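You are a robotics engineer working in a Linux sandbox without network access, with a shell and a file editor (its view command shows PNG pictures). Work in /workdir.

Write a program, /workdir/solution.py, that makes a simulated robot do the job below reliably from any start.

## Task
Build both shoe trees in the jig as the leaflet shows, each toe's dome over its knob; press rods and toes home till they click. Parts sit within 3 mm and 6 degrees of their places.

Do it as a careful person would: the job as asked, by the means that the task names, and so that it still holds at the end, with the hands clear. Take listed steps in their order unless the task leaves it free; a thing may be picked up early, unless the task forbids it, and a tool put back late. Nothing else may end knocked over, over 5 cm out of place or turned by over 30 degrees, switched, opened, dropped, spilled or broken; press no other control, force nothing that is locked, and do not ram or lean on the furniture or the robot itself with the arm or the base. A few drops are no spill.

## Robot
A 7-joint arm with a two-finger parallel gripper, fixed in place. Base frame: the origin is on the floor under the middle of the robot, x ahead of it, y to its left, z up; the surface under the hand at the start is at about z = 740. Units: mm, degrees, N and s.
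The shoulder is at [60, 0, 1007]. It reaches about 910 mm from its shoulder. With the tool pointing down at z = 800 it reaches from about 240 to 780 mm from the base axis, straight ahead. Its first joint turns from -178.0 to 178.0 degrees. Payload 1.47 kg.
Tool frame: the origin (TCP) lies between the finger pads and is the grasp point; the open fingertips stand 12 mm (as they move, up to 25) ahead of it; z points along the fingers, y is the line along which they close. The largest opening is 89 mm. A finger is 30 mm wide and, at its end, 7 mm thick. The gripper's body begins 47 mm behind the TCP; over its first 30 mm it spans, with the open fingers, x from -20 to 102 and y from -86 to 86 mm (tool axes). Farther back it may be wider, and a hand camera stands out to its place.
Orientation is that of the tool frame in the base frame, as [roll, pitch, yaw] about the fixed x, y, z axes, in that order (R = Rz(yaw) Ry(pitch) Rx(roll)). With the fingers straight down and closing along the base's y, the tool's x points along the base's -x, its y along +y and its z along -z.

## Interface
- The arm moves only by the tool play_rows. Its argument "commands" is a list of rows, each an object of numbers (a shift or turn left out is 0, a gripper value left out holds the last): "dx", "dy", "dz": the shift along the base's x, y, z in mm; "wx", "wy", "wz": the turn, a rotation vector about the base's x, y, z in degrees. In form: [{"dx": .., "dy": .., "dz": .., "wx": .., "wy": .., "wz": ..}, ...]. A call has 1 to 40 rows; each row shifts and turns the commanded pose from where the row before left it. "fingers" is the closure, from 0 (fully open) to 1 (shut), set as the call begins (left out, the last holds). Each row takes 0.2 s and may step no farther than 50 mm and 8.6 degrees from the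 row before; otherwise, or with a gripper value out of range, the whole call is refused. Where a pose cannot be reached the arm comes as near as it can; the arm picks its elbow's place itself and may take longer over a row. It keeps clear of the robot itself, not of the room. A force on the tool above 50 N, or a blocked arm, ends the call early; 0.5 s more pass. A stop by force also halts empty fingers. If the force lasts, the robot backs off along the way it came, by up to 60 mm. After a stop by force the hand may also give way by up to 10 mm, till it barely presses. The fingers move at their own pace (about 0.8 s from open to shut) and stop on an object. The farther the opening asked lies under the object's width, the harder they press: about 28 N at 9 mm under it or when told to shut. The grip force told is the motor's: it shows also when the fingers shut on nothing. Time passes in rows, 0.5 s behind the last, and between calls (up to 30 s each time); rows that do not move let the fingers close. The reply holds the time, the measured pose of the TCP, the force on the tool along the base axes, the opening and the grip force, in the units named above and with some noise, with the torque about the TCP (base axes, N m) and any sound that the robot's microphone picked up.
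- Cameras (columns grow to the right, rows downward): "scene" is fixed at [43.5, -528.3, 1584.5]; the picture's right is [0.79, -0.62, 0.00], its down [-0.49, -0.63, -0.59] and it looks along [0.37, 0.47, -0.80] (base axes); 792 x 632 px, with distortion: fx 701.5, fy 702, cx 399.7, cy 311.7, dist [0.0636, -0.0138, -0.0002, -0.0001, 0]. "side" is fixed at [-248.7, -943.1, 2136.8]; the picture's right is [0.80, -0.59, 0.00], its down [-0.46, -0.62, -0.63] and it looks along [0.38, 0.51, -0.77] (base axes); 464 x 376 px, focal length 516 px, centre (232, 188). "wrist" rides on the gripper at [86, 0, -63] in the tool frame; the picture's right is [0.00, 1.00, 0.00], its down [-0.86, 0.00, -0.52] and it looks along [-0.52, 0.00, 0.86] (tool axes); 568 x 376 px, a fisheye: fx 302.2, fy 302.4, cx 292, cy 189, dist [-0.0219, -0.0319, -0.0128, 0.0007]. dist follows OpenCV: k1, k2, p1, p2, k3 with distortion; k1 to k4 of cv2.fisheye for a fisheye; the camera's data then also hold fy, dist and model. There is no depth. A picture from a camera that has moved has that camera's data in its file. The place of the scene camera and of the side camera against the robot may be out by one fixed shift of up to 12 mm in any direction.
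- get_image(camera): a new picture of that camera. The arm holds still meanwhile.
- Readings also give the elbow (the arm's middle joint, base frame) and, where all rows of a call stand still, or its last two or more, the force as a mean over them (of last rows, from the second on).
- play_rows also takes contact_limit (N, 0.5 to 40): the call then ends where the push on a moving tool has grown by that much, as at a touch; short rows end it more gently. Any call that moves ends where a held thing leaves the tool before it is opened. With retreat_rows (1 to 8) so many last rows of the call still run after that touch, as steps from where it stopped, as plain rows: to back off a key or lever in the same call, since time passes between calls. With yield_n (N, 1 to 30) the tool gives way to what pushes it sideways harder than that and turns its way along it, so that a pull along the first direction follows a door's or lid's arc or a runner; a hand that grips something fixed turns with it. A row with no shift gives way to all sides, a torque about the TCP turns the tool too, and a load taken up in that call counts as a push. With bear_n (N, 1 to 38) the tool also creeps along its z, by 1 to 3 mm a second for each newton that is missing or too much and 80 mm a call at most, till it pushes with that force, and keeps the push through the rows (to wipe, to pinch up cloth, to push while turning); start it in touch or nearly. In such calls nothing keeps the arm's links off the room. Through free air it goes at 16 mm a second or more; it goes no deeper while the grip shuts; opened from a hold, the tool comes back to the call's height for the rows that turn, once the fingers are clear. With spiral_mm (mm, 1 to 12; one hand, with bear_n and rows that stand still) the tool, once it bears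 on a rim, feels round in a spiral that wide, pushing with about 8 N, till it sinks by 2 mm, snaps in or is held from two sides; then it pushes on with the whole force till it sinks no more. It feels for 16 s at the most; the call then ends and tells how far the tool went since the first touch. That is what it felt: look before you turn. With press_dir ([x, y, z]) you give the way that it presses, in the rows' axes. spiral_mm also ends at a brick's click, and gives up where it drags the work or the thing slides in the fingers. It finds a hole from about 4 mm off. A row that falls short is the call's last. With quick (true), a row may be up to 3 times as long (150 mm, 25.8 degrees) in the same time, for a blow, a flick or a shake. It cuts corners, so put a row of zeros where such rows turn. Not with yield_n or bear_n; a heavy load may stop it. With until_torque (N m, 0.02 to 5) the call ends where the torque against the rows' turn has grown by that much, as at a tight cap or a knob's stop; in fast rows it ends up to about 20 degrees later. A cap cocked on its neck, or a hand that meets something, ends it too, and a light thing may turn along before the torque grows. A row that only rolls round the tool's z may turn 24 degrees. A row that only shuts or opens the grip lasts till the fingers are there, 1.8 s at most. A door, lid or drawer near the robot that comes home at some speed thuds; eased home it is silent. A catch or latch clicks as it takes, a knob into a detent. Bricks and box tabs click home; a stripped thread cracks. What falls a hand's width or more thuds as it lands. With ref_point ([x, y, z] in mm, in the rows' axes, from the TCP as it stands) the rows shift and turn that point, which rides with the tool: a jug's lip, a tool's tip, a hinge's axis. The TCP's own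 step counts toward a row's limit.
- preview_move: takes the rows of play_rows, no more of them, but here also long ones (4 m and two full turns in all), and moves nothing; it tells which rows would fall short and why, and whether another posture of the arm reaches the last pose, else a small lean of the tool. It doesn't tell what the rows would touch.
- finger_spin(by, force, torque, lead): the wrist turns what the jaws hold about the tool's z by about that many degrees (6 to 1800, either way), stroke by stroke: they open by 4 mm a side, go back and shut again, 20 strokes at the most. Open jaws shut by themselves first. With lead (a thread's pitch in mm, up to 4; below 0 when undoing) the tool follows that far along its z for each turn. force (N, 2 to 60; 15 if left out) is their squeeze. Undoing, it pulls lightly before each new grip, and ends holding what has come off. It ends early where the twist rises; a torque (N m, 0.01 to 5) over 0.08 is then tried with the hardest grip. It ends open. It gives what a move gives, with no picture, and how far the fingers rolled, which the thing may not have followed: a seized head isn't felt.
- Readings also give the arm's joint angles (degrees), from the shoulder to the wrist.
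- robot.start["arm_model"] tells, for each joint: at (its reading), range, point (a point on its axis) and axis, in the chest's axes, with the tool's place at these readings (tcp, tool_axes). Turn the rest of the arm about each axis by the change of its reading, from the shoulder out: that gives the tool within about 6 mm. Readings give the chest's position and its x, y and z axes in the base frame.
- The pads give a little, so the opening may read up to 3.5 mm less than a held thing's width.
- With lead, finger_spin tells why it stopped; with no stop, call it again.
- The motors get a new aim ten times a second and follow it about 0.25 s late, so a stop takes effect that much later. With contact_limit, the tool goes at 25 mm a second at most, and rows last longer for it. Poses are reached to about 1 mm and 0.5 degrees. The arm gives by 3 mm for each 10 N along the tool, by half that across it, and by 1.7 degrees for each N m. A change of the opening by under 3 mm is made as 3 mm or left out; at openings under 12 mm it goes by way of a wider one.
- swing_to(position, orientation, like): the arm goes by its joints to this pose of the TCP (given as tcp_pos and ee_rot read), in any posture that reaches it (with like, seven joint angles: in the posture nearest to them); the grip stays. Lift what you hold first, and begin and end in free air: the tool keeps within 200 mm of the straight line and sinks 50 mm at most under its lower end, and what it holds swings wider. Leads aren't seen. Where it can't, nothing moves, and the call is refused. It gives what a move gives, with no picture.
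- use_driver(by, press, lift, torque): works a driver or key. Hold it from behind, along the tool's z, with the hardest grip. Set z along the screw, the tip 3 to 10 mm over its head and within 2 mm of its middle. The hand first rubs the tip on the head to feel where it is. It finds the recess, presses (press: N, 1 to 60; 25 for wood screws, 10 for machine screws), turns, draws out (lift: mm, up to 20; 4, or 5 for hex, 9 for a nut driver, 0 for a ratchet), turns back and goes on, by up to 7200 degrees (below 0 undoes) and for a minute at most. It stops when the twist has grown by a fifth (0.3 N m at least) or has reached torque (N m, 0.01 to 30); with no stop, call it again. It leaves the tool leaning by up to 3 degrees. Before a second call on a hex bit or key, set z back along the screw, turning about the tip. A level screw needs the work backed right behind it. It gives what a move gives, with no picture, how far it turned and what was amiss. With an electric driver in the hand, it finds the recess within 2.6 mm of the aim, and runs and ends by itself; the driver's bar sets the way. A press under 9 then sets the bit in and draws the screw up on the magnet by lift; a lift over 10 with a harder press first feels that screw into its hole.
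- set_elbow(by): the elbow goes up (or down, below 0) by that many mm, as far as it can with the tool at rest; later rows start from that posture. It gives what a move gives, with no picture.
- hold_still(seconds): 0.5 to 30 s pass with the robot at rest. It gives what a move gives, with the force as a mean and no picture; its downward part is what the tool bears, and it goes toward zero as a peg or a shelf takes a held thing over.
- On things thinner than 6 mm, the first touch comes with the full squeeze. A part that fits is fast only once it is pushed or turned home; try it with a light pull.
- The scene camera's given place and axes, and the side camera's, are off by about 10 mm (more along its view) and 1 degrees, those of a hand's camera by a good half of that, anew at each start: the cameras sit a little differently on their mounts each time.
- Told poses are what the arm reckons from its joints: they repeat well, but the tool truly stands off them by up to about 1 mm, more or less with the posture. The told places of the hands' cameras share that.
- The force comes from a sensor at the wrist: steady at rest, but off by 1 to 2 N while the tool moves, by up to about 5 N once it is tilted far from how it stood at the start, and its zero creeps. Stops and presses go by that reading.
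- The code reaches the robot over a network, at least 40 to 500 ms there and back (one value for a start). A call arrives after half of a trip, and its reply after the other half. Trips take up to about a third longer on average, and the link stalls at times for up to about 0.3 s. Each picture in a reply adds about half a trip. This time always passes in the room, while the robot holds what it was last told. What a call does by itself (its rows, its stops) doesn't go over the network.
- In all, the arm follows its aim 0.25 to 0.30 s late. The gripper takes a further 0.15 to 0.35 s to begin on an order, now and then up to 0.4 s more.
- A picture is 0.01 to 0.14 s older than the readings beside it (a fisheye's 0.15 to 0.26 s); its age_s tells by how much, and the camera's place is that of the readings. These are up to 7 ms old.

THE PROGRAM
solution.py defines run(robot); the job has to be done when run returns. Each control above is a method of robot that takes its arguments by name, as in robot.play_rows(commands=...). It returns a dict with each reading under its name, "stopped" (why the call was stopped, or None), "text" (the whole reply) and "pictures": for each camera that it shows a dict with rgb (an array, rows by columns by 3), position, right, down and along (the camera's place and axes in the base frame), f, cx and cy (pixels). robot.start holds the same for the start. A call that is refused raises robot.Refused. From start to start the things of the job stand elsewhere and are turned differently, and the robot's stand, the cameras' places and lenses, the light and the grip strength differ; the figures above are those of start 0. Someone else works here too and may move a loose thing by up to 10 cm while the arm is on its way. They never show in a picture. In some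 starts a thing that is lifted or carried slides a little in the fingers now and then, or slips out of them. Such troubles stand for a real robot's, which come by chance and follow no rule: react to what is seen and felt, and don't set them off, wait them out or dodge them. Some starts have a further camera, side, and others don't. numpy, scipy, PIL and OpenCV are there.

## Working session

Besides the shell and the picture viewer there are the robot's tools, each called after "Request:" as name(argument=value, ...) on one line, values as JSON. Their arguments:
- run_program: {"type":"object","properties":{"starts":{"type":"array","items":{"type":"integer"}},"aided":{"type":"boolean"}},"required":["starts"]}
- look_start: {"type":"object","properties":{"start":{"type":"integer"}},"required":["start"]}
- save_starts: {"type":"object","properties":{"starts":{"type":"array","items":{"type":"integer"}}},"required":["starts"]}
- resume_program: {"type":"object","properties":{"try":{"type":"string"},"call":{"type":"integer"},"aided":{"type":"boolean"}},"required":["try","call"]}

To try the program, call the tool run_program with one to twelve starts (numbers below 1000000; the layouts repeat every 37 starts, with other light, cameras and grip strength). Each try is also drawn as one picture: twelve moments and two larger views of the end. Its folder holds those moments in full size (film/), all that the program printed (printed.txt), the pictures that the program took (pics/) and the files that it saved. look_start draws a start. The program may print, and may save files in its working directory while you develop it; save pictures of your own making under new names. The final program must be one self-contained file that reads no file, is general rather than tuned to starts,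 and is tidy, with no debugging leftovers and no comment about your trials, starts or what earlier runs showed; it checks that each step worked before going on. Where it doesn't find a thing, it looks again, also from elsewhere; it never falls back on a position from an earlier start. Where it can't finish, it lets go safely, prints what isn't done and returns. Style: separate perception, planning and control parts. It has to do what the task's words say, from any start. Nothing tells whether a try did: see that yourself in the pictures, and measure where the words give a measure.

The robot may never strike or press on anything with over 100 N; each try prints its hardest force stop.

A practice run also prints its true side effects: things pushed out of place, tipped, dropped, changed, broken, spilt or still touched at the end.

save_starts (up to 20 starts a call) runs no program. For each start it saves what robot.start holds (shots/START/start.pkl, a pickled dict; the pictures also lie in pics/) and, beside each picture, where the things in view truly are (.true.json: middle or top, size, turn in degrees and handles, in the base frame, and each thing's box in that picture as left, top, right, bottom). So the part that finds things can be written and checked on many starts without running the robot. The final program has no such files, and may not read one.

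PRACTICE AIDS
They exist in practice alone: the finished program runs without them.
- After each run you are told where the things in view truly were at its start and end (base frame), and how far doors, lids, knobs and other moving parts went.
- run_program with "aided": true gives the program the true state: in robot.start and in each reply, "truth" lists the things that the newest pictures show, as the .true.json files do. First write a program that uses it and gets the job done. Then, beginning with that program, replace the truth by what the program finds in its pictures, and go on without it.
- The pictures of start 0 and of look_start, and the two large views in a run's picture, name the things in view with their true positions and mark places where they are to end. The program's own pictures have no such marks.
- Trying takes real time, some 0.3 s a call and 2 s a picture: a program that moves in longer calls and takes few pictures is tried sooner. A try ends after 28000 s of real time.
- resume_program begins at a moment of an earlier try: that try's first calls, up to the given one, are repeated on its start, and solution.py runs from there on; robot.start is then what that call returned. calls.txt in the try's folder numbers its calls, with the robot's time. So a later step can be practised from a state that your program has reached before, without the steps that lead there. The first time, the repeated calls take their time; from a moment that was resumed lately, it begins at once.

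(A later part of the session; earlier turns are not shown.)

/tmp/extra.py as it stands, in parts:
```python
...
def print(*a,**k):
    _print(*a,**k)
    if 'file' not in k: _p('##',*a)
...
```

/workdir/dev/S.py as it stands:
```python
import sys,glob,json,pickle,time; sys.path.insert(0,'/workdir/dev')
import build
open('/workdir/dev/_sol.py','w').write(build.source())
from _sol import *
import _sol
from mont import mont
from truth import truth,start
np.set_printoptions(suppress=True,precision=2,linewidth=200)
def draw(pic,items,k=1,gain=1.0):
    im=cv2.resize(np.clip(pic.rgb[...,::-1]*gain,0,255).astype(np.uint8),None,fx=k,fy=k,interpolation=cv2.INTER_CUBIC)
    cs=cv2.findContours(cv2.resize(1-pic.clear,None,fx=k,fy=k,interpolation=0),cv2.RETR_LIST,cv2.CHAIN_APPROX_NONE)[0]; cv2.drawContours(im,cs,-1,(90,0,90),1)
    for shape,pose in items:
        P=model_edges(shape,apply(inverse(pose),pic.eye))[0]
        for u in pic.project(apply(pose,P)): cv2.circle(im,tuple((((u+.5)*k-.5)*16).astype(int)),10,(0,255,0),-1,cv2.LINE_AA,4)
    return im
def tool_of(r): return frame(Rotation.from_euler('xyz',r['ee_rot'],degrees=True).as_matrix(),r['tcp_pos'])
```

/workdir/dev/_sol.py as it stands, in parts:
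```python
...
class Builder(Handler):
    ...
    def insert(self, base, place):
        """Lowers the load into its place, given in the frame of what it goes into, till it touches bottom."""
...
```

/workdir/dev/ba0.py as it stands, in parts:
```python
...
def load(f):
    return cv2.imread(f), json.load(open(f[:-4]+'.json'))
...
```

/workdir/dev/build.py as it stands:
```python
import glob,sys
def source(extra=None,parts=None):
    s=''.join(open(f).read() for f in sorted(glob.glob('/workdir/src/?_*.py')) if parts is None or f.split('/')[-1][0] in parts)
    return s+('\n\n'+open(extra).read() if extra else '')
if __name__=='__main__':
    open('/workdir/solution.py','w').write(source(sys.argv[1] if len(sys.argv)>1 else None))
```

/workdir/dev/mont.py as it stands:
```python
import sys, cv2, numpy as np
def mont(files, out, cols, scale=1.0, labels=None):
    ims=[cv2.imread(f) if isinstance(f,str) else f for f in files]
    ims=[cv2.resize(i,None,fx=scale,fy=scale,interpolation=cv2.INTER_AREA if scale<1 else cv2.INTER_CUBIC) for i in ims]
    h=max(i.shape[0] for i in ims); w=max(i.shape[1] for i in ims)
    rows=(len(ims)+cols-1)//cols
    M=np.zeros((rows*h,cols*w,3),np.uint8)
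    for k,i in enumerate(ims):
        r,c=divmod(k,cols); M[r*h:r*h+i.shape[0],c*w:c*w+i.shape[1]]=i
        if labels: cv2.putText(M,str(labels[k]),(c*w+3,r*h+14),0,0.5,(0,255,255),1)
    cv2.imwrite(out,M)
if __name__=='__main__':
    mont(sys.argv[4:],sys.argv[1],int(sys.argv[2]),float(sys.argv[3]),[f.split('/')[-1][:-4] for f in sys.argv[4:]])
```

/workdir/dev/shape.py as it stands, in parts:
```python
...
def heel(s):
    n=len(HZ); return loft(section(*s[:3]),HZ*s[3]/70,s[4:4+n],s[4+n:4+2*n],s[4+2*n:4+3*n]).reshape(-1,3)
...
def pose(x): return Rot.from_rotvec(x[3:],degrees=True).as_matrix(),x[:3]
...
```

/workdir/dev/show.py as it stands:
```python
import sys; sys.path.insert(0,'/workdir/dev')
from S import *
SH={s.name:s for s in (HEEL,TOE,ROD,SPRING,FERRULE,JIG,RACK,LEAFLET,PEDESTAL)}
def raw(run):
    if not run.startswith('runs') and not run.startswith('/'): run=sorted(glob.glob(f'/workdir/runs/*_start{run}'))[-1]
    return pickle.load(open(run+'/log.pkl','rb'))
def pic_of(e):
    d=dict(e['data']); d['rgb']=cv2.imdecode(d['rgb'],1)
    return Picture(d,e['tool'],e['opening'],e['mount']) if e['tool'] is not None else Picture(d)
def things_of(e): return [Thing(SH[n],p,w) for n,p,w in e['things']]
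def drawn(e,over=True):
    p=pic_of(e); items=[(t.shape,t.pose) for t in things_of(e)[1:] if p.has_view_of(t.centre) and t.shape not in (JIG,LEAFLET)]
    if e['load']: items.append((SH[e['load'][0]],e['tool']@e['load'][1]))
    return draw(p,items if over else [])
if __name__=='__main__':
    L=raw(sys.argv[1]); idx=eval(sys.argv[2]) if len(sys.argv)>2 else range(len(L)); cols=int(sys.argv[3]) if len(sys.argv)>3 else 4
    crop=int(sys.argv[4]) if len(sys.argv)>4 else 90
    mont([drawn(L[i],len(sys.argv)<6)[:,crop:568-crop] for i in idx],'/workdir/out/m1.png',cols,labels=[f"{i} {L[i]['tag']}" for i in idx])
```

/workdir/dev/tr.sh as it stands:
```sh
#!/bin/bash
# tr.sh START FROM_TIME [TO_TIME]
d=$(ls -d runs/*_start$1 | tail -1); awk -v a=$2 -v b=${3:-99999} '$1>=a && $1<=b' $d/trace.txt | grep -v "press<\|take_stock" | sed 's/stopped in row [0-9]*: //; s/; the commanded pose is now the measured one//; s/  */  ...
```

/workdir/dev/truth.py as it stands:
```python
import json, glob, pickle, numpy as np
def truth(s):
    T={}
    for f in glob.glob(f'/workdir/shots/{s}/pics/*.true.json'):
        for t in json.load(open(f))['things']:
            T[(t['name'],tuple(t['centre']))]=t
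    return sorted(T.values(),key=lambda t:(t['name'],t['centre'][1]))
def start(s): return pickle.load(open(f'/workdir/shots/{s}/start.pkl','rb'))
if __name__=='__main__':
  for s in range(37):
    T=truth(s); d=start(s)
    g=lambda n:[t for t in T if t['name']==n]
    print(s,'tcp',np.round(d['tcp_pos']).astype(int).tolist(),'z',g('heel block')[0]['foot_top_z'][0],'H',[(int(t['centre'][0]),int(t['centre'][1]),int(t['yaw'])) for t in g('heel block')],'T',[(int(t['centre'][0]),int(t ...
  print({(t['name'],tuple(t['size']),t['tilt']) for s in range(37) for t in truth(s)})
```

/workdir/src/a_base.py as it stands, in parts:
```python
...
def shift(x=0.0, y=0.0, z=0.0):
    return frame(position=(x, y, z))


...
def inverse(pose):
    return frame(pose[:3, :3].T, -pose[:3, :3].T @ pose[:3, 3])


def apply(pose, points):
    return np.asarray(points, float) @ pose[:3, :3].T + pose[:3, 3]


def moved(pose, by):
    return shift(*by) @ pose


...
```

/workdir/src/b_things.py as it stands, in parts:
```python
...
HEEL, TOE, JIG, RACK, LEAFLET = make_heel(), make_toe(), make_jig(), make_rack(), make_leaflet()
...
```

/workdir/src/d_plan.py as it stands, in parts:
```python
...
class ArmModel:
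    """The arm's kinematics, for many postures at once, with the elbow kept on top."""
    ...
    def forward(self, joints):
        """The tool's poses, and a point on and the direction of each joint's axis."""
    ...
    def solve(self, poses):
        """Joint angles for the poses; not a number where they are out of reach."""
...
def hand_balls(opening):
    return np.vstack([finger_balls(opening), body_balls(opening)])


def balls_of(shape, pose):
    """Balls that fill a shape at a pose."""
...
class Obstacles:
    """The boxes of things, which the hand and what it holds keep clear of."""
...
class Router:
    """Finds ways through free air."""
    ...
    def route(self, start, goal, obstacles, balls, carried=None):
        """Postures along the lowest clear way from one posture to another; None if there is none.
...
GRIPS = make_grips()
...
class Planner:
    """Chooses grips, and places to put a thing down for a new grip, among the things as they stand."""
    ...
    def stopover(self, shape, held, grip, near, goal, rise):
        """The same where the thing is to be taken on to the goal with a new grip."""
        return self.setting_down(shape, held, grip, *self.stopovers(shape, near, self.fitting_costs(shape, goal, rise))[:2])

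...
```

Request:
run_program(starts=[39,42,43,45,46,48,49,50], aided=true)

```text
start 39: the program ran to its end; ended at 841 s after 451 calls; force stops 0; side effects: none; picture: runs/020_start39/film.png
truly, at the start (base frame, mm): heel block middle [130.0, 403.0, 775.0], turned 52.0 degrees; coil spring middle [609.0, 330.0, 790.0], turned 99.0 degrees; spring ferrule middle [216.0, 390.0, 746.0], turned -168.0 degrees; coil spring middle [616.0, 291.0, 790.0], turned 99.0 degrees; spring ferrule middle [508.0, 195.0, 746.0], turned -22.0 degrees; heel block middle [130.0, 539.0, 775.0], turned 150.0 degrees; coil spring middle [622.0, 251.0, 790.0], turned 99.0 degrees; spring ferrule middle [289.0, 359.0, 746.0], turned 166.0 degrees; coil spring middle [629.0, 212.0, 790.0], turned 99.0 degrees; spring ferrule middle [421.0, 151.0, 746.0], turned 66.0 degrees; brass rod middle [657.0, 338.0, 799.0], turned 99.0 degrees; brass rod middle [663.0, 298.0, 799.0], turned 99.0 degrees; toe block middle [324.0, 602.0, 755.0], turned -87.0 degrees; brass rod middle [670.0, 259.0, 799.0], turned 99.0 degrees; brass rod middle [676.0, 219.0, 799.0], turned 99.0 degrees; toe block middle [95.0, 685.0, 755.0], turned 9.0 degrees
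truly, at the end (base frame, mm): heel block middle [400.0, 365.0, 791.0], turned -44.0 degrees; coil spring middle [397.0, 382.0, 848.0], turned 138.0 degrees; spring ferrule middle [416.0, 362.0, 877.0], turned -122.0 degrees; coil spring middle [310.0, 468.0, 848.0], turned 136.0 degrees; heel block middle [293.0, 470.0, 791.0], turned -44.0 degrees; coil spring middle [290.0, 487.0, 848.0], turned -28.0 degrees; spring ferrule middle [290.0, 486.0, 877.0], turned -13.0 degrees; coil spring middle [416.0, 362.0, 848.0], turned 156.0 degrees; spring ferrule middle [310.0, 468.0, 877.0], turned -67.0 degrees; brass rod middle [290.0, 487.0, 855.0], turned 92.0 degrees; brass rod middle [416.0, 362.0, 855.0], turned -29.0 degrees; toe block middle [298.0, 475.0, 946.0], turned -44.0 degrees; brass rod middle [396.0, 381.0, 855.0], turned -30.0 degrees; brass rod middle [310.0, 467.0, 855.0], turned 15.0 degrees; toe block middle [405.0, 370.0, 946.0], turned -43.0 degrees; shoe tree jig middle [354.0, 424.0, 765.0], turned -45.0 degrees
Both shoe trees are built.

start 42: the program ran to its end; ended at 1020 s after 447 calls; force stops 0; side effects: none; picture: runs/020_start42/film.png
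truly, at the start (base frame, mm): heel block middle [226.0, 458.0, 775.0], turned -12.0 degrees; coil spring middle [509.0, 111.0, 790.0], turned 166.0 degrees; spring ferrule middle [751.0, 210.0, 746.0], turned 113.0 degrees; coil spring middle [548.0, 101.0, 790.0], turned 166.0 degrees; spring ferrule middle [467.0, 363.0, 746.0], turned 40.0 degrees; heel block middle [49.0, 495.0, 775.0], turned 171.0 degrees; coil spring middle [587.0, 91.0, 790.0], turned 166.0 degrees; spring ferrule middle [777.0, 182.0, 746.0], turned -48.0 degrees; coil spring middle [625.0, 81.0, 790.0], turned 166.0 degrees; spring ferrule middle [664.0, -26.0, 746.0], turned -170.0 degrees; brass rod middle [521.0, 157.0, 799.0], turned 166.0 degrees; brass rod middle [560.0, 147.0, 799.0], turned 166.0 degrees; toe block middle [244.0, 284.0, 755.0], turned 178.0 degrees; brass rod middle [598.0, 138.0, 799.0], turned 166.0 degrees; brass rod middle [637.0, 128.0, 799.0], turned 166.0 degrees; toe block middle [189.0, 588.0, 755.0], turned 139.0 degrees
truly, at the end (base frame, mm): heel block middle [435.0, 259.0, 791.0], turned -45.0 degrees; coil spring middle [325.0, 381.0, 848.0], turned 46.0 degrees; coil spring middle [432.0, 276.0, 848.0], turned 152.0 degrees; spring ferrule middle [432.0, 276.0, 877.0], turned -35.0 degrees; heel block middle [330.0, 365.0, 791.0], turned -43.0 degrees; coil spring middle [346.0, 362.0, 848.0], turned -134.0 degrees; coil spring middle [452.0, 256.0, 848.0], turned 152.0 degrees; brass rod middle [346.0, 362.0, 855.0], turned -28.0 degrees; brass rod middle [452.0, 256.0, 855.0], turned -106.0 degrees; toe block middle [440.0, 264.0, 946.0], turned -44.0 degrees; brass rod middle [432.0, 276.0, 855.0], turned 46.0 degrees; brass rod middle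 [326.0, 381.0, 855.0], turned -133.0 degrees; toe block middle [334.0, 370.0, 946.0], turned -43.0 degrees; shoe tree jig middle [389.0, 318.0, 765.0], turned -45.0 degrees
Trouble with a toe: the arm was held up on its way.
Trouble with a toe: it cannot be built in as it is gripped.
Both shoe trees are built.

start 43: the program crashed; ended at 23 s after 14 calls; force stops 0; side effects: none; picture: runs/020_start43/film.png
truly, at the start (base frame, mm): heel block middle [482.0, 245.0, 775.0], turned -166.0 degrees; coil spring middle [474.0, -293.0, 790.0], turned 99.0 degrees; spring ferrule middle [452.0, -580.0, 746.0], turned 92.0 degrees; coil spring middle [480.0, -333.0, 790.0], turned 99.0 degrees; spring ferrule middle [391.0, -408.0, 746.0], turned 142.0 degrees; heel block middle [309.0, 290.0, 775.0], turned -145.0 degrees; coil spring middle [487.0, -372.0, 790.0], turned 99.0 degrees; spring ferrule middle [409.0, -365.0, 746.0], turned 16.0 degrees; coil spring middle [493.0, -412.0, 790.0], turned 99.0 degrees; spring ferrule middle [278.0, -418.0, 746.0], turned 167.0 degrees; brass rod middle [521.0, -286.0, 799.0], turned 99.0 degrees; brass rod middle [528.0, -325.0, 799.0], turned 99.0 degrees; toe block middle [664.0, 209.0, 755.0], turned -135.0 degrees; brass rod middle [534.0, -365.0, 799.0], turned 99.0 degrees; brass rod middle [541.0, -404.0, 799.0], turned 99.0 degrees; toe block middle [427.0, 134.0, 755.0], turned -108.0 degrees
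truly, at the end (base frame, mm): heel block middle [482.0, 245.0, 775.0], turned -166.0 degrees; coil spring middle [474.0, -293.0, 790.0], turned 99.0 degrees; spring ferrule middle [452.0, -580.0, 746.0], turned 92.0 degrees; coil spring middle [480.0, -333.0, 790.0], turned 99.0 degrees; spring ferrule middle [391.0, -408.0, 746.0], turned 142.0 degrees; heel block middle [309.0, 290.0, 775.0], turned -145.0 degrees; coil spring middle [487.0, -372.0, 790.0], turned 99.0 degrees; spring ferrule middle [409.0, -365.0, 746.0], turned 16.0 degrees; coil spring middle [493.0, -412.0, 790.0], turned 99.0 degrees; spring ferrule middle [278.0, -418.0, 746.0], turned 167.0 degrees; brass rod middle [521.0, -286.0, 799.0], turned 99.0 degrees; brass rod middle [528.0, -325.0, 799.0], turned 99.0 degrees; toe block middle [664.0, 209.0, 755.0], turned -135.0 degrees; brass rod middle [534.0, -365.0, 799.0], turned 99.0 degrees; brass rod middle [541.0, -404.0, 799.0], turned 99.0 degrees; toe block middle [427.0, 134.0, 755.0], turned -108.0 degrees
Traceback (most recent call last):
  File "solution.py", line 1898, in run
    try: _run(robot)
         ~~~~^^^^^^^
  File "solution.py", line 1811, in run
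    builder.survey()
    ~~~~~~~~~~~~~~^^
  File "solution.py", line 1489, in survey
    self.take_stock(wide)
    ~~~~~~~~~~~~~~~^^^^^^
  File "solution.py", line 1530, in take_stock
    rack = find_rack(pictures, self.things[1:], self.table) if self.missing(RACK) else None
           ~~~~~~~~~^^^^^^^^^^^^^^^^^^^^^^^^^^^^^^^^^^^^^^^
  File "solution.py", line 731, in find_rack
    for rack in find_things(pictures, [RACK], known, table):
                ~~~~~~~~~~~^^^^^^^^^^^^^^^^^^^^^^^^^^^^^^^^
  File "solution.py", line 701, in find_things
    patches = [patch for picture in pictures for patch in patches_of(picture, shapes, known, table)]
                                                          ~~~~~~~~~~^^^^^^^^^^^^^^^^^^^^^^^^^^^^^^^
  File "solution.py", line 674, in patches_of
    if slant < 62 and inside_by(table, spot) > -25 and any(0.3 < area / shape.area < 3.5 for shape in shapes):
                      ~~~~~~~~~^^^^^^^^^^^^^
  File "solution.py", line 633, in inside_by
    return cv2.pointPolygonTest(outline, (float(point[0]), float(point[1])), True)
           ~~~~~~~~~~~~~~~~~~~~^^^^^^^^^^^^^^^^^^^^^^^^^^^^^^^^^^^^^^^^^^^^^^^^^^^
cv2.error: OpenCV(4.12.0) /io/opencv/modules/imgproc/src/geometry.cpp:105: error: (-215:Assertion failed) total >= 0 && (depth == CV_32S || depth == CV_32F) in function 'pointPolygonTest'

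start 45: the program ran to its end; ended at 1038 s after 466 calls; force stops 0; side effects: none; picture: runs/020_start45/film.png
truly, at the start (base frame, mm): heel block middle [504.0, 256.0, 775.0], turned 1.0 degrees; coil spring middle [497.0, -219.0, 790.0], turned 83.0 degrees; spring ferrule middle [314.0, -143.0, 746.0], turned -43.0 degrees; coil spring middle [492.0, -258.0, 790.0], turned 83.0 degrees; spring ferrule middle [359.0, -135.0, 746.0], turned -18.0 degrees; heel block middle [336.0, -17.0, 775.0], turned 98.0 degrees; coil spring middle [487.0, -298.0, 790.0], turned 83.0 degrees; spring ferrule middle [512.0, -410.0, 746.0], turned 147.0 degrees; coil spring middle [482.0, -338.0, 790.0], turned 83.0 degrees; spring ferrule middle [350.0, -72.0, 746.0], turned -6.0 degrees; brass rod middle [545.0, -224.0, 799.0], turned 83.0 degrees; brass rod middle [540.0, -264.0, 799.0], turned 83.0 degrees; toe block middle [305.0, 321.0, 755.0], turned -171.0 degrees; brass rod middle [535.0, -304.0, 799.0], turned 83.0 degrees; brass rod middle [530.0, -344.0, 799.0], turned 83.0 degrees; toe block middle [537.0, 414.0, 755.0], turned 98.0 degrees
truly, at the end (base frame, mm): heel block middle [441.0, -75.0, 791.0], turned -89.0 degrees; coil spring middle [450.0, -61.0, 848.0], turned -72.0 degrees; coil spring middle [450.0, 89.0, 848.0], turned 134.0 degrees; heel block middle [440.0, 75.0, 791.0], turned -91.0 degrees; coil spring middle [450.0, 61.0, 848.0], turned 106.0 degrees; coil spring middle [451.0, -89.0, 848.0], turned 110.0 degrees; brass rod middle [450.0, -61.0, 855.0], turned -45.0 degrees; brass rod middle [450.0, -89.0, 855.0], turned -58.0 degrees; toe block middle [448.0, -75.0, 946.0], turned -88.0 degrees; brass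 rod middle [450.0, 89.0, 855.0], turned -179.0 degrees; brass rod middle [449.0, 61.0, 855.0], turned -104.0 degrees; toe block middle [447.0, 75.0, 946.0], turned -91.0 degrees; shoe tree jig middle [450.0, 0.0, 765.0], turned -90.0 degrees
Trouble with a heel: it was not between the fingers.
Trouble with a rod: it slipped in the fingers.
solution.py:1400: UserWarning: Gimbal lock detected. Setting third angle to zero since it is not possible to uniquely determine all angles.
  self.hand.swing(self.hand.pose, upright)
Both shoe trees are built.

start 46: the program ran to its end; ended at 776 s after 427 calls; force stops 0; side effects: none; picture: runs/020_start46/film.png
truly, at the start (base frame, mm): heel block middle [67.0, 440.0, 775.0], turned -155.0 degrees; coil spring middle [521.0, 133.0, 790.0], turned 156.0 degrees; spring ferrule middle [556.0, 354.0, 746.0], turned -56.0 degrees; coil spring middle [557.0, 117.0, 790.0], turned 156.0 degrees; spring ferrule middle [399.0, 163.0, 746.0], turned 115.0 degrees; heel block middle [289.0, 217.0, 775.0], turned 13.0 degrees; coil spring middle [594.0, 101.0, 790.0], turned 156.0 degrees; spring ferrule middle [740.0, 150.0, 746.0], turned -104.0 degrees; coil spring middle [630.0, 85.0, 790.0], turned 156.0 degrees; spring ferrule middle [733.0, 50.0, 746.0], turned -27.0 degrees; brass rod middle [540.0, 177.0, 799.0], turned 156.0 degrees; brass rod middle [577.0, 161.0, 799.0], turned 156.0 degrees; toe block middle [248.0, 481.0, 755.0], turned -47.0 degrees; brass rod middle [613.0, 145.0, 799.0], turned 156.0 degrees; brass rod middle [650.0, 129.0, 799.0], turned 156.0 degrees; toe block middle [433.0, 479.0, 803.0], turned 134.0 degrees
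truly, at the end (base frame, mm): heel block middle [330.0, 364.0, 791.0], turned -45.0 degrees; coil spring middle [347.0, 361.0, 848.0], turned 150.0 degrees; spring ferrule middle [347.0, 361.0, 877.0], turned 156.0 degrees; coil spring middle [326.0, 381.0, 848.0], turned -151.0 degrees; heel block middle [436.0, 259.0, 791.0], turned -44.0 degrees; coil spring middle [433.0, 275.0, 848.0], turned -29.0 degrees; spring ferrule middle [327.0, 380.0, 877.0], turned -133.0 degrees; coil spring middle [452.0, 256.0, 848.0], turned 150.0 degrees; spring ferrule middle [452.0, 255.0, 877.0], turned -159.0 degrees; brass rod middle [432.0, 275.0, 855.0], turned 31.0 degrees; brass rod middle [452.0, 256.0, 855.0], turned -74.0 degrees; toe block middle [335.0, 369.0, 946.0], turned -45.0 degrees; brass rod middle [346.0, 361.0, 855.0], turned -74.0 degrees; brass rod middle [326.0, 381.0, 855.0], turned -148.0 degrees; toe block middle [441.0, 264.0, 946.0], turned -45.0 degrees; shoe tree jig middle [389.0, 318.0, 765.0], turned -45.0 degrees
Both shoe trees are built.

start 48: the program ran to its end; ended at 782 s after 404 calls; force stops 0; side effects: none; picture: runs/020_start48/film.png
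truly, at the start (base frame, mm): heel block middle [313.0, 381.0, 775.0], turned -129.0 degrees; coil spring middle [430.0, -353.0, 790.0], turned 119.0 degrees; spring ferrule middle [334.0, -89.0, 746.0], turned -53.0 degrees; coil spring middle [450.0, -388.0, 790.0], turned 119.0 degrees; spring ferrule middle [337.0, -400.0, 746.0], turned 43.0 degrees; heel block middle [601.0, 76.0, 775.0], turned 165.0 degrees; coil spring middle [469.0, -423.0, 790.0], turned 119.0 degrees; spring ferrule middle [281.0, -187.0, 746.0], turned 23.0 degrees; coil spring middle [489.0, -458.0, 790.0], turned 119.0 degrees; spring ferrule middle [355.0, -190.0, 746.0], turned -164.0 degrees; brass rod middle [472.0, -330.0, 799.0], turned 119.0 degrees; brass rod middle [492.0, -365.0, 799.0], turned 119.0 degrees; toe block middle [409.0, 161.0, 755.0], turned 38.0 degrees; brass rod middle [511.0, -400.0, 799.0], turned 119.0 degrees; brass rod middle [531.0, -435.0, 799.0], turned 119.0 degrees; toe block middle [444.0, 349.0, 755.0], turned 162.0 degrees
truly, at the end (base frame, mm): heel block middle [441.0, -175.0, 791.0], turned -90.0 degrees; coil spring middle [451.0, -11.0, 848.0], turned 179.0 degrees; spring ferrule middle [451.0, -11.0, 877.0], turned -144.0 degrees; coil spring middle [449.0, -39.0, 848.0], turned -75.0 degrees; heel block middle [441.0, -25.0, 791.0], turned -91.0 degrees; coil spring middle [451.0, -161.0, 848.0], turned 107.0 degrees; spring ferrule middle [450.0, -39.0, 877.0], turned 156.0 degrees; coil spring middle [451.0, -189.0, 848.0], turned 107.0 degrees; spring ferrule middle [451.0, -161.0, 877.0], turned 78.0 degrees; brass rod middle [450.0, -39.0, 855.0], turned 13.0 degrees; brass rod middle [451.0, -189.0, 855.0], turned -59.0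 degrees; toe block middle [448.0, -25.0, 946.0], turned -91.0 degrees; brass rod middle [451.0, -161.0, 855.0], turned 179.0 degrees; brass rod middle [451.0, -11.0, 855.0], turned -1.0 degrees; toe block middle [448.0, -175.0, 946.0], turned -90.0 degrees; shoe tree jig middle [450.0, -100.0, 765.0], turned -90.0 degrees
Both shoe trees are built.

start 49: the program ran to its end; ended at 853 s after 429 calls; force stops 0; side effects: none; picture: runs/020_start49/film.png
truly, at the start (base frame, mm): heel block middle [263.0, 679.0, 775.0], turned 176.0 degrees; coil spring middle [550.0, 274.0, 790.0], turned 131.0 degrees; spring ferrule middle [493.0, 525.0, 746.0], turned -7.0 degrees; coil spring middle [576.0, 244.0, 790.0], turned 131.0 degrees; spring ferrule middle [396.0, 186.0, 746.0], turned -66.0 degrees; heel block middle [220.0, 344.0, 775.0], turned -5.0 degrees; coil spring middle [602.0, 214.0, 790.0], turned 131.0 degrees; spring ferrule middle [587.0, 140.0, 746.0], turned -178.0 degrees; coil spring middle [629.0, 184.0, 790.0], turned 131.0 degrees; spring ferrule middle [737.0, 189.0, 746.0], turned -25.0 degrees; brass rod middle [586.0, 306.0, 799.0], turned 131.0 degrees; brass rod middle [612.0, 275.0, 799.0], turned 131.0 degrees; toe block middle [-20.0, 693.0, 755.0], turned -53.0 degrees; brass rod middle [638.0, 245.0, 799.0], turned 131.0 degrees; brass rod middle [665.0, 215.0, 799.0], turned 131.0 degrees; toe block middle [115.0, 538.0, 755.0], turned 117.0 degrees
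truly, at the end (base frame, mm): heel block middle [295.0, 471.0, 791.0], turned -45.0 degrees; coil spring middle [292.0, 487.0, 848.0], turned 165.0 degrees; coil spring middle [312.0, 467.0, 848.0], turned 156.0 degrees; heel block middle [400.0, 365.0, 791.0], turned -44.0 degrees; coil spring middle [397.0, 381.0, 848.0], turned -28.0 degrees; coil spring middle [417.0, 361.0, 848.0], turned 152.0 degrees; brass rod middle [311.0, 467.0, 855.0], turned 30.0 degrees; brass rod middle [416.0, 362.0, 855.0], turned 1.0 degrees; toe block middle [300.0, 476.0, 946.0], turned -45.0 degrees; brass rod middle [396.0, 381.0, 855.0], turned 1.0 degrees; brass rod middle [291.0, 487.0, 855.0], turned 0.0 degrees; toe block middle [405.0, 370.0, 946.0], turned -44.0 degrees; shoe tree jig middle [354.0, 424.0, 765.0], turned -45.0 degrees
Both shoe trees are built.

start 50: the program ran to its end; ended at 946 s after 422 calls; force stops 0; side effects: none; picture: runs/020_start50/film.png
truly, at the start (base frame, mm): heel block middle [268.0, 689.0, 775.0], turned 118.0 degrees; coil spring middle [583.0, 156.0, 790.0], turned 144.0 degrees; spring ferrule middle [252.0, 332.0, 746.0], turned 30.0 degrees; coil spring middle [615.0, 132.0, 790.0], turned 144.0 degrees; spring ferrule middle [576.0, 77.0, 746.0], turned 46.0 degrees; heel block middle [87.0, 559.0, 775.0], turned 177.0 degrees; coil spring middle [648.0, 108.0, 790.0], turned 144.0 degrees; spring ferrule middle [627.0, 470.0, 746.0], turned -112.0 degrees; coil spring middle [680.0, 85.0, 790.0], turned 144.0 degrees; spring ferrule middle [326.0, 263.0, 746.0], turned -161.0 degrees; brass rod middle [611.0, 194.0, 799.0], turned 144.0 degrees; brass rod middle [644.0, 171.0, 799.0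], turned 144.0 degrees; toe block middle [371.0, 619.0, 755.0], turned -116.0 degrees; brass rod middle [676.0, 147.0, 799.0], turned 144.0 degrees; brass rod middle [708.0, 124.0, 799.0], turned 144.0 degrees; toe block middle [244.0, 477.0, 755.0], turned 109.0 degrees
truly, at the end (base frame, mm): heel block middle [506.0, 329.0, 791.0], turned -44.0 degrees; coil spring middle [522.0, 327.0, 848.0], turned 160.0 degrees; spring ferrule middle [502.0, 346.0, 877.0], turned 76.0 degrees; coil spring middle [396.0, 453.0, 848.0], turned 15.0 degrees; spring ferrule middle [415.0, 433.0, 877.0], turned -89.0 degrees; heel block middle [400.0, 436.0, 791.0], turned -46.0 degrees; coil spring middle [502.0, 346.0, 848.0], turned -26.0 degrees; spring ferrule middle [396.0, 453.0, 877.0], turned -14.0 degrees; coil spring middle [415.0, 433.0, 848.0], turned -153.0 degrees; spring ferrule middle [522.0, 326.0, 877.0], turned -119.0 degrees; brass rod middle [416.0, 432.0, 855.0], turned -32.0 degrees; brass rod middle [522.0, 326.0, 855.0], turned -134.0 degrees; toe block middle [511.0, 334.0, 946.0], turned -44.0 degrees; brass rod middle [502.0, 346.0, 855.0], turned 1.0 degrees; brass rod middle [397.0, 453.0, 855.0], turned -165.0 degrees; toe block middle [405.0, 441.0, 946.0], turned -46.0 degrees
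Both shoe trees are built.
```

```bash
cd /workdir; python3 dev/show.py 43 "range(len(L))" 3 0 x; cat runs/020_start43/trace.txt | head; for s in 42 45; do for t in $(grep "## Trouble" runs/020_start$s/trace.txt | cut -d' ' -f1); do echo "--- $s"; W=200 dev/tr.sh $s $((t-12)) $((t+6)) | grep -v "truth-est\|explain" | uniq| head -12; done; done
```

```text
23 cal [-2.9 -1.8 -4.4  0.5  0.2 -0.3] 0.92
23 END cpu 1
--- 42
729 set_opening<grip [243. 280.9 771.6] F [-0.7 -0.6 3. ] w 76.5 
731 #83 inspect<take toe [ 0. 0.6 0.4 -0.2 -0.3 0.2 0.1] 0.89 217
731 #83 inspect<take toe [ 0.1 0.6 0.3 -0.2 -0.2 0.2 0.1] 0.9 218
731 put_down [ 7.9 648.5 740. ] [-0. 0. 1.] z [ 0.8 0.5 -0.3]
740 travel<put_down [ 6.6 622.4 947. ] F [-0.6 -0.5 -1.3] w 76.5 the arm was blocked (arm near the robot's body) 
740 !travel the arm was held up on its way [ -3.9 642.3 826.1] [ 0.8 0.5 -0.3]
740 ## Trouble with a toe: the arm was held up on its way.
743 put_down [ 70.8 649.8 773.5] [-0. -1. -0.2] z [ 0.5 -0. -0.8]
--- 42
749 #84 inspect<put_down toe [-0. 0.1 0.1 0.1 -0.2 -0.1 0. ] 0.9 219
749 #84 inspect<put_down toe [ 0. 0.1 0.1 0.1 -0.2 -0.1 0. ] 0.9 219
755 feel<put_down [ 13.7 649.2 773.2] F [ 0.1 0.2 -0.3] w 76.5 TOUCH 
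760 ## Trouble with a toe: it cannot be built in as it is gripped.
762 approach toe [ 10.8 649.9 756.3] cost 5.3 final False w 77 z [ 0.6 0. -0.8]
--- 45
102 #15 confirm<approach heel [-0.1 0.3 -0.1 0. 0. 0.4 -0.2] 0.98 180
110 #16 confirm<take heel [-0.4 -2.5 -0.1 -0. -0. 0.6 -0.1] 0.06 261
114 ## Trouble with a heel: it was not between the fingers.
--- 45
186 set_opening<grip [ 534.5 -304.1 851.5] F [-0.4 0.1 0.4] w 6.8 
188 #26 inspect<take rod [-0.1 0.2 -0.1 0. -0. 0. -0.6] 0.94 83
188 #26 inspect<take rod [-0.1 0.2 -0. 0.1 -0. 0. -0.6] 0.93 81
197 travel<insert [ 455.5 -102.9 948. ] F [-0.1 -0.3 0.3] w 0.0 the held thing left the tool thud
197 !travel it slipped in the fingers [450.3 -89.9 945. ] [-0. -0. -1.]
197 ## Trouble with a rod: it slipped in the fingers.
```

View /workdir/out/m1.png

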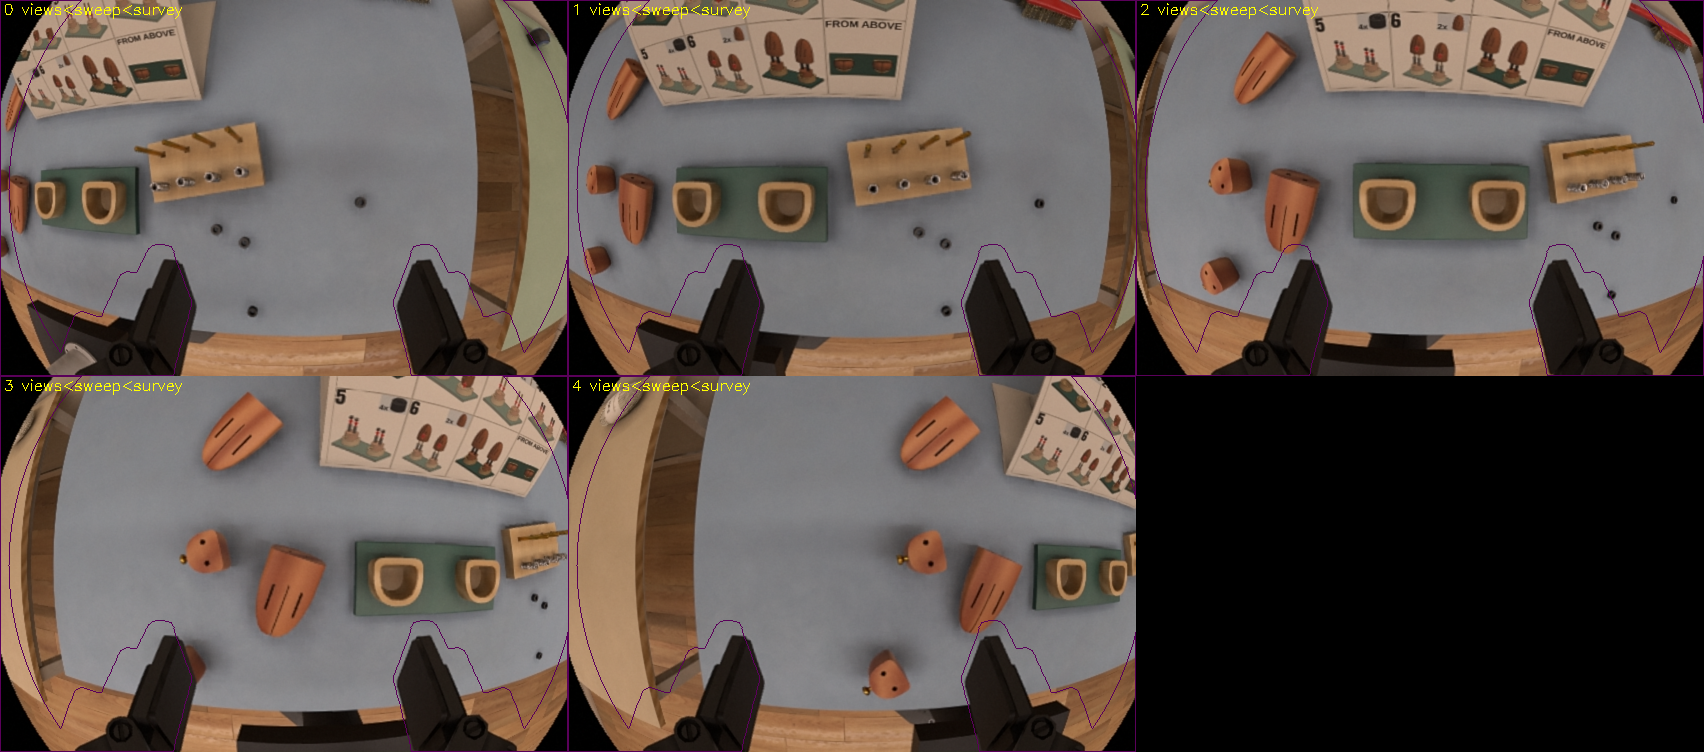

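Request:
save_starts(starts=[43,100,101,102,103,104,105,106,107,108,109,110,111,112,113,114,115,116,117,118])

```text
shots/43: start.pkl, pics/000_scene.true.json, pics/000_wrist.true.json, pics/000_side.true.json
shots/100: start.pkl, pics/000_scene.true.json, pics/000_wrist.true.json, pics/000_side.true.json
shots/101: start.pkl, pics/000_scene.true.json, pics/000_wrist.true.json, pics/000_side.true.json
shots/102: start.pkl, pics/000_scene.true.json, pics/000_wrist.true.json, pics/000_side.true.json
shots/103: start.pkl, pics/000_scene.true.json, pics/000_wrist.true.json, pics/000_side.true.json
shots/104: start.pkl, pics/000_scene.true.json, pics/000_wrist.true.json, pics/000_side.true.json
shots/105: start.pkl, pics/000_scene.true.json, pics/000_wrist.true.json, pics/000_side.true.json
shots/106: start.pkl, pics/000_scene.true.json, pics/000_wrist.true.json, pics/000_side.true.json
shots/107: start.pkl, pics/000_scene.true.json, pics/000_wrist.true.json, pics/000_side.true.json
shots/108: start.pkl, pics/000_scene.true.json, pics/000_wrist.true.json, pics/000_side.true.json
shots/109: start.pkl, pics/000_scene.true.json, pics/000_wrist.true.json, pics/000_side.true.json
shots/110: start.pkl, pics/000_scene.true.json, pics/000_wrist.true.json, pics/000_side.true.json
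shots/111: start.pkl, pics/000_scene.true.json, pics/000_wrist.true.json, pics/000_side.true.json
shots/112: start.pkl, pics/000_scene.true.json, pics/000_wrist.true.json, pics/000_side.true.json
shots/113: start.pkl, pics/000_scene.true.json, pics/000_wrist.true.json, pics/000_side.true.json
shots/114: start.pkl, pics/000_scene.true.json, pics/000_wrist.true.json, pics/000_side.true.json
shots/115: start.pkl, pics/000_scene.true.json, pics/000_wrist.true.json, pics/000_side.true.json
shots/116: start.pkl, pics/000_scene.true.json, pics/000_wrist.true.json, pics/000_side.true.json
shots/117: start.pkl, pics/000_scene.true.json, pics/000_wrist.true.json, pics/000_side.true.json
shots/118: start.pkl, pics/000_scene.true.json, pics/000_wrist.true.json, pics/000_side.true.json
```

```bash
cd /workdir; ls shots | wc -l; W=170 dev/tr.sh 45 197 400 | grep -v "truth-est\|inspect" | uniq | head -40; cat > /tmp/t3.py <<'EOF'
import sys; sys.path.insert(0,'/workdir/dev')
from show import *
st=pickle.load(open(sorted(glob.glob('/workdir/shots/*/start.pkl'))[0],'rb')); arm=ArmModel(st)
print(arm.low,arm.high)
L=raw('42'); e=L[83]; T=things_of(e); held=e['load'][1]
P=Planner(arm,Obstacles(T),e['table'],[]); heel=[t for t in T if t.shape is HEEL][0]
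g=min(GRIPS[TOE],key=lambda g:np.abs(g.pose-inverse(held))[:3].sum())
tool=P.stopover(TOE,held,g,apply(e['tool']@held,TOE.centre),heel.pose@shift(0,0,57),38.5); print(tool[:3,3])
a,b=arm.solve(np.array([e['tool'],moved(tool,30*Z)]))
way=Router(arm).route(a,b,Obstacles(T),np.vstack([hand_balls(76),balls_of(TOE,held)]),apply(held,TOE.centre))
ps=arm.forward(way)[0]; k=np.linalg.norm(ps[:,:3,3]-(6.6,622.4,947),axis=1).argmin(); print(k,len(way),ps[k,:3,3]); print(way[[0,max(0,k-20),k,k+5,-1]].round())
EOF
python3 /tmp/t3.py; grep -n "robot's body" runs/*/trace.txt | cut -c1-150
```

```text
57
197 travel<insert [ 455.5 -102.9 948. ] F [-0.1 -0.3 0.3] w 0.0 the held thing left the tool thud
197 !travel it slipped in the fingers [450.3 -89.9 945. ] [-0. -0. -1.]
197 ## Trouble with a rod: it slipped in the fingers.
209 explain rod [ 425.3 -183.3 743.5] [ 0. 1. -0.] 0.79
209 approach rod [ 539.4 -264. 799.6] cost 0.0 final True w 7 z [ 0. -0. -1.]
219 #29 confirm<approach rack [ 0.2 0.3 -0.2 -0. -0. -0.1 -0.3] 0.99 141
219 #29 confirm<approach rod [-0.4 -0.5 -0. -0. -0. 0. -0.3] 0.97 74
227 #30 confirm<take rod [-0.1 0.2 -0. 0. 0. -0. -0.3] 0.98 110
230 set_opening<grip [ 539.5 -263.9 851.8] F [-0.4 0.5 0.6] w 6.8 
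240 #32 confirm<insert heel [ 0.2 0.2 -0. 0. 0. -0.4 -0.1] 0.86 93
251 feel<insert [450.4 -89.6 907.8] F [-0.4 0.1 1.3] w 6.8 TOUCH 
251 inserted [ 0.1 -0.3 1.1] w 6.8 tilt 0.4
259 #33 confirm<stands rod [-0.6 0.4 -0.9 -0.1 -0.1 -0. -0.3] 0.9 70
259 approach rod [ 544.5 -224. 799.4] cost 0.6 final True w 7 z [ 0. -0. -1.]
269 #34 confirm<approach rack [ 0.1 -0.3 -0.1 0. -0. -0. -0.3] 1.0 129
269 #34 confirm<approach rod [-0.4 -0.6 -0. -0.1 -0.1 -0. -0.2] 0.96 74
276 #35 confirm<take rod [-0.2 0.6 -0. -0.1 -0.1 -0. -0.3] 0.98 108
279 set_opening<grip [ 543.5 -224.4 851.8] F [-0.4 -0.1 0.2] w 6.8 
290 #37 confirm<insert heel [-0.7 0.3 -0. 0. 0. -0.2 -0. ] 0.88 83
301 feel<insert [449.6 -60.4 908.1] F [-0.2 0.7 1.1] w 6.8 TOUCH 
301 inserted [ 0.2 -0.1 1.2] w 6.8 tilt 0.3
310 #38 confirm<stands rod [-0.3 0. -0.5 -0.1 -0. -0. -0.5] 0.89 71
310 approach rod [ 529.7 -343.4 799.4] cost 0.0 final True w 7 z [ 0. -0. -1.]
320 #39 confirm<approach rack [-0. 0.3 -0.1 -0. -0. 0. -0.1] 0.98 171
320 #39 confirm<approach rod [-0.5 -0.6 -0. -0. -0.1 0. -0.2] 0.95 74
328 #40 confirm<take rod [ 0. 0.2 -0. 0. 0. -0. -0.3] 0.98 108
331 set_opening<grip [ 528.7 -343.7 851.4] F [-0.6 0.3 0.7] w 6.8 
340 #42 confirm<insert heel [ 0.5 -0.1 0. 0. 0. -0.1 -0.1] 0.96 85
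350 feel<insert [450.5 61.8 907.7] F [-0.2 0.2 0.5] w 6.8 TOUCH 
350 inserted [0.5 0.3 1.3] w 6.8 tilt 0.4
362 #43 confirm<stands rod [-0.6 0.8 0.2 0. 0. 0. -0.2] 1.0 71
362 drag rod [ 425.3 -183.3 743.5]
365 set_opening<drag [450.6 61.2 981.5] F [-0.2 0.4 0.2] w 0.0 
373 feel<drag [ 425.9 -181.4 770.9] F [-0.3 0.1 0.9] w 0.0 TOUCH 
387 explain rod [ 393.8 -209.7 743.5] [-0. 1. 0.] 0.47
387 explain rod [ 420.6 -180.4 743.5] [-0. 1. 0.] 0.79
387 approach rod [ 420.6 -180.4 743.5] cost 3.1 final True w 7 z [ 0. 0. -1.]
396 #46 confirm<approach rod [-0.3 0.3 -0.1 -0. 0. -0.2 -0.4] 0.91 114
[-163. -104. -163.   36. -125.  -83. -163.] [163. 106. 163. 168. 125. 166. 163.]
[ -3.54 642.23 796.  ]
86 102 [  7.05 625.16 947.64]
[[ 67.  14.   0. 130. -18.  67.  -7.]
 [110.  27.   0. 102. -55.  79.  90.]
 [114.  32.   0.  95. -73.  75. 118.]
 [115.  34.   0.  93. -77.  74. 124.]
 [114.  48.   0.  91. -80.  72. 136.]]
runs/020_start42/trace.txt:249:740    travel<put_down [  6.6 622.4 947. ] F [-0.6 -0.5 -1.3] w 76.5 stopped in row 19: the arm was blocked (arm near t
```

```bash
cd /workdir; cat > /tmp/t4.py <<'EOF'
import sys; sys.path.insert(0,'/workdir/dev')
from S import *
rows={}
for d in sorted(glob.glob('/workdir/shots/*'),key=lambda s:int(s.split('/')[-1])):
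    st=pickle.load(open(d+'/start.pkl','rb'))
    for cam,data in st['pictures'].items():
        rgb=np.asarray(data['rgb'],np.float32); logs=np.log(cv2.GaussianBlur(rgb,(0,0),0.9)+4)
        red,blue,light=logs[...,0]-logs[...,1],logs[...,2]-logs[...,1],logs.mean(2)
        lit=light>3.8; b=(blue-red)[lit]; top=np.percentile(b,93); m=lit&(np.abs(blue-red-top)<0.07)
        rows.setdefault(cam,[]).append((int(d.split('/')[-1]),np.median(red[m]),np.median(blue[m]),np.median(light[m]),m.mean()))
for cam,r in rows.items():
    r=np.array(r); r=r[np.argsort(r[:,2]-r[:,1])]; print(cam,len(r)); print(r[[0,1,2,3,4,len(r)//2,-3,-2,-1]]); print('min',r.min(0),'max',r.max(0))
EOF
python3 /tmp/t4.py; cat dev/t_jig.py | head -30
```

```text
scene 57
[[ 17.    -0.06   0.05   4.72   0.33]
 [ 10.    -0.07   0.05   5.03   0.37]
 [ 11.    -0.08   0.07   4.81   0.27]
 [ 23.    -0.1    0.05   4.92   0.34]
 [118.    -0.1    0.07   5.1    0.28]
 [  4.    -0.17   0.09   5.05   0.31]
 [ 26.    -0.2    0.14   4.95   0.36]
 [103.    -0.22   0.15   4.92   0.32]
 [100.    -0.24   0.16   4.85   0.39]]
min [ 0.   -0.24  0.05  4.6   0.17] max [118.    -0.06   0.16   5.19   0.48]
wrist 57
[[ 43.     0.     0.02   4.87   0.42]
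 [  6.    -0.06   0.05   5.07   0.49]
 [ 23.    -0.11   0.03   4.81   0.43]
 [ 10.    -0.1    0.05   4.64   0.47]
 [ 11.    -0.1    0.07   5.     0.55]
 [  3.    -0.13   0.11   4.98   0.43]
 [ 13.    -0.23   0.16   4.84   0.52]
 [ 26.    -0.24   0.16   4.86   0.32]
 [105.    -0.23   0.18   4.87   0.5 ]]
min [ 0.   -0.24  0.02  4.64  0.21] max [118.     0.     0.18   5.14   0.59]
side 57
[[ 11.    -0.06   0.04   5.03   0.35]
 [ 31.    -0.07   0.06   4.91   0.2 ]
 [107.    -0.11   0.04   4.74   0.36]
 [118.    -0.1    0.06   5.05   0.27]
 [ 17.    -0.08   0.08   4.8    0.32]
 [108.    -0.13   0.11   4.73   0.25]
 [117.    -0.18   0.17   4.8    0.2 ]
 [103.    -0.22   0.14   4.85   0.26]
 [ 12.    -0.21   0.16   4.92   0.32]]
min [ 0.   -0.22  0.04  4.67  0.12] max [118.    -0.06   0.17   5.1    0.42]
import sys; sys.path.insert(0,'dev')
from S import *
from scipy.optimize import least_squares
from scipy.spatial import cKDTree
def dsec(h,flat,dome,z,p1,p2,y0,count=60):
    t=np.arange(count)*2*np.pi/count
    power=np.where(np.sin(t)>=0,p1,p2)
    x=np.sign(np.cos(t))*np.abs(np.cos(t))**power
    y=y0+np.where(np.sin(t)>=0,1-y0,-y0)*np.abs(np.sin(t))**power
    return np.c_[h*x,flat+(dome-flat)*y,np.full(count,z)]
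def mk(p):
    L,W,pl,rim,h,flat,dome,sx,p1,p2,y0,bias=p
    plate=np.vstack([rectangle(L/2,W/2,z) for z in (0,pl)])
    sol=[(plate,'green')]
    for x in (-sx,sx): sol.append((np.vstack([dsec(h,flat,dome,z,p1,p2,y0)+x*X for z in (pl,rim)]),'beige'))
    return Shape('jig',sol,[],[],(),{})
p=np.array([260,110,15,49,37,-31,36,75,.84,.41,.36,0.])
D=[]
for s in (1,2,5):
    log=pickle.load(open(f'runs/007_start{s}/log.pkl','rb'))
    pics=[Picture(*l) for l in log[:8]+log[9:12]]
    jig,f=find_jig(pics[0]); me,jp,fit=calibrate(pics,jig,np.eye(4))
    for q in pics: q.correct(me)
    D.append((pics,shift(*jp[:2,3],740)@turn(Z,heading(jp[:,0])),fit.values[:6]))
x=np.r_[p,np.concatenate([np.r_[d[2],0,0,0] for d in D])]
def cams(x):
    for k,(pics,jp,_) in enumerate(D):
        v=x[12+9*k:21+9*k]
        for q in pics: yield q,inverse(q.told@nudge(v[:6]))@jp@nudge([v[6],v[7],0,0,0,v[8]])
for it in range(3):
```

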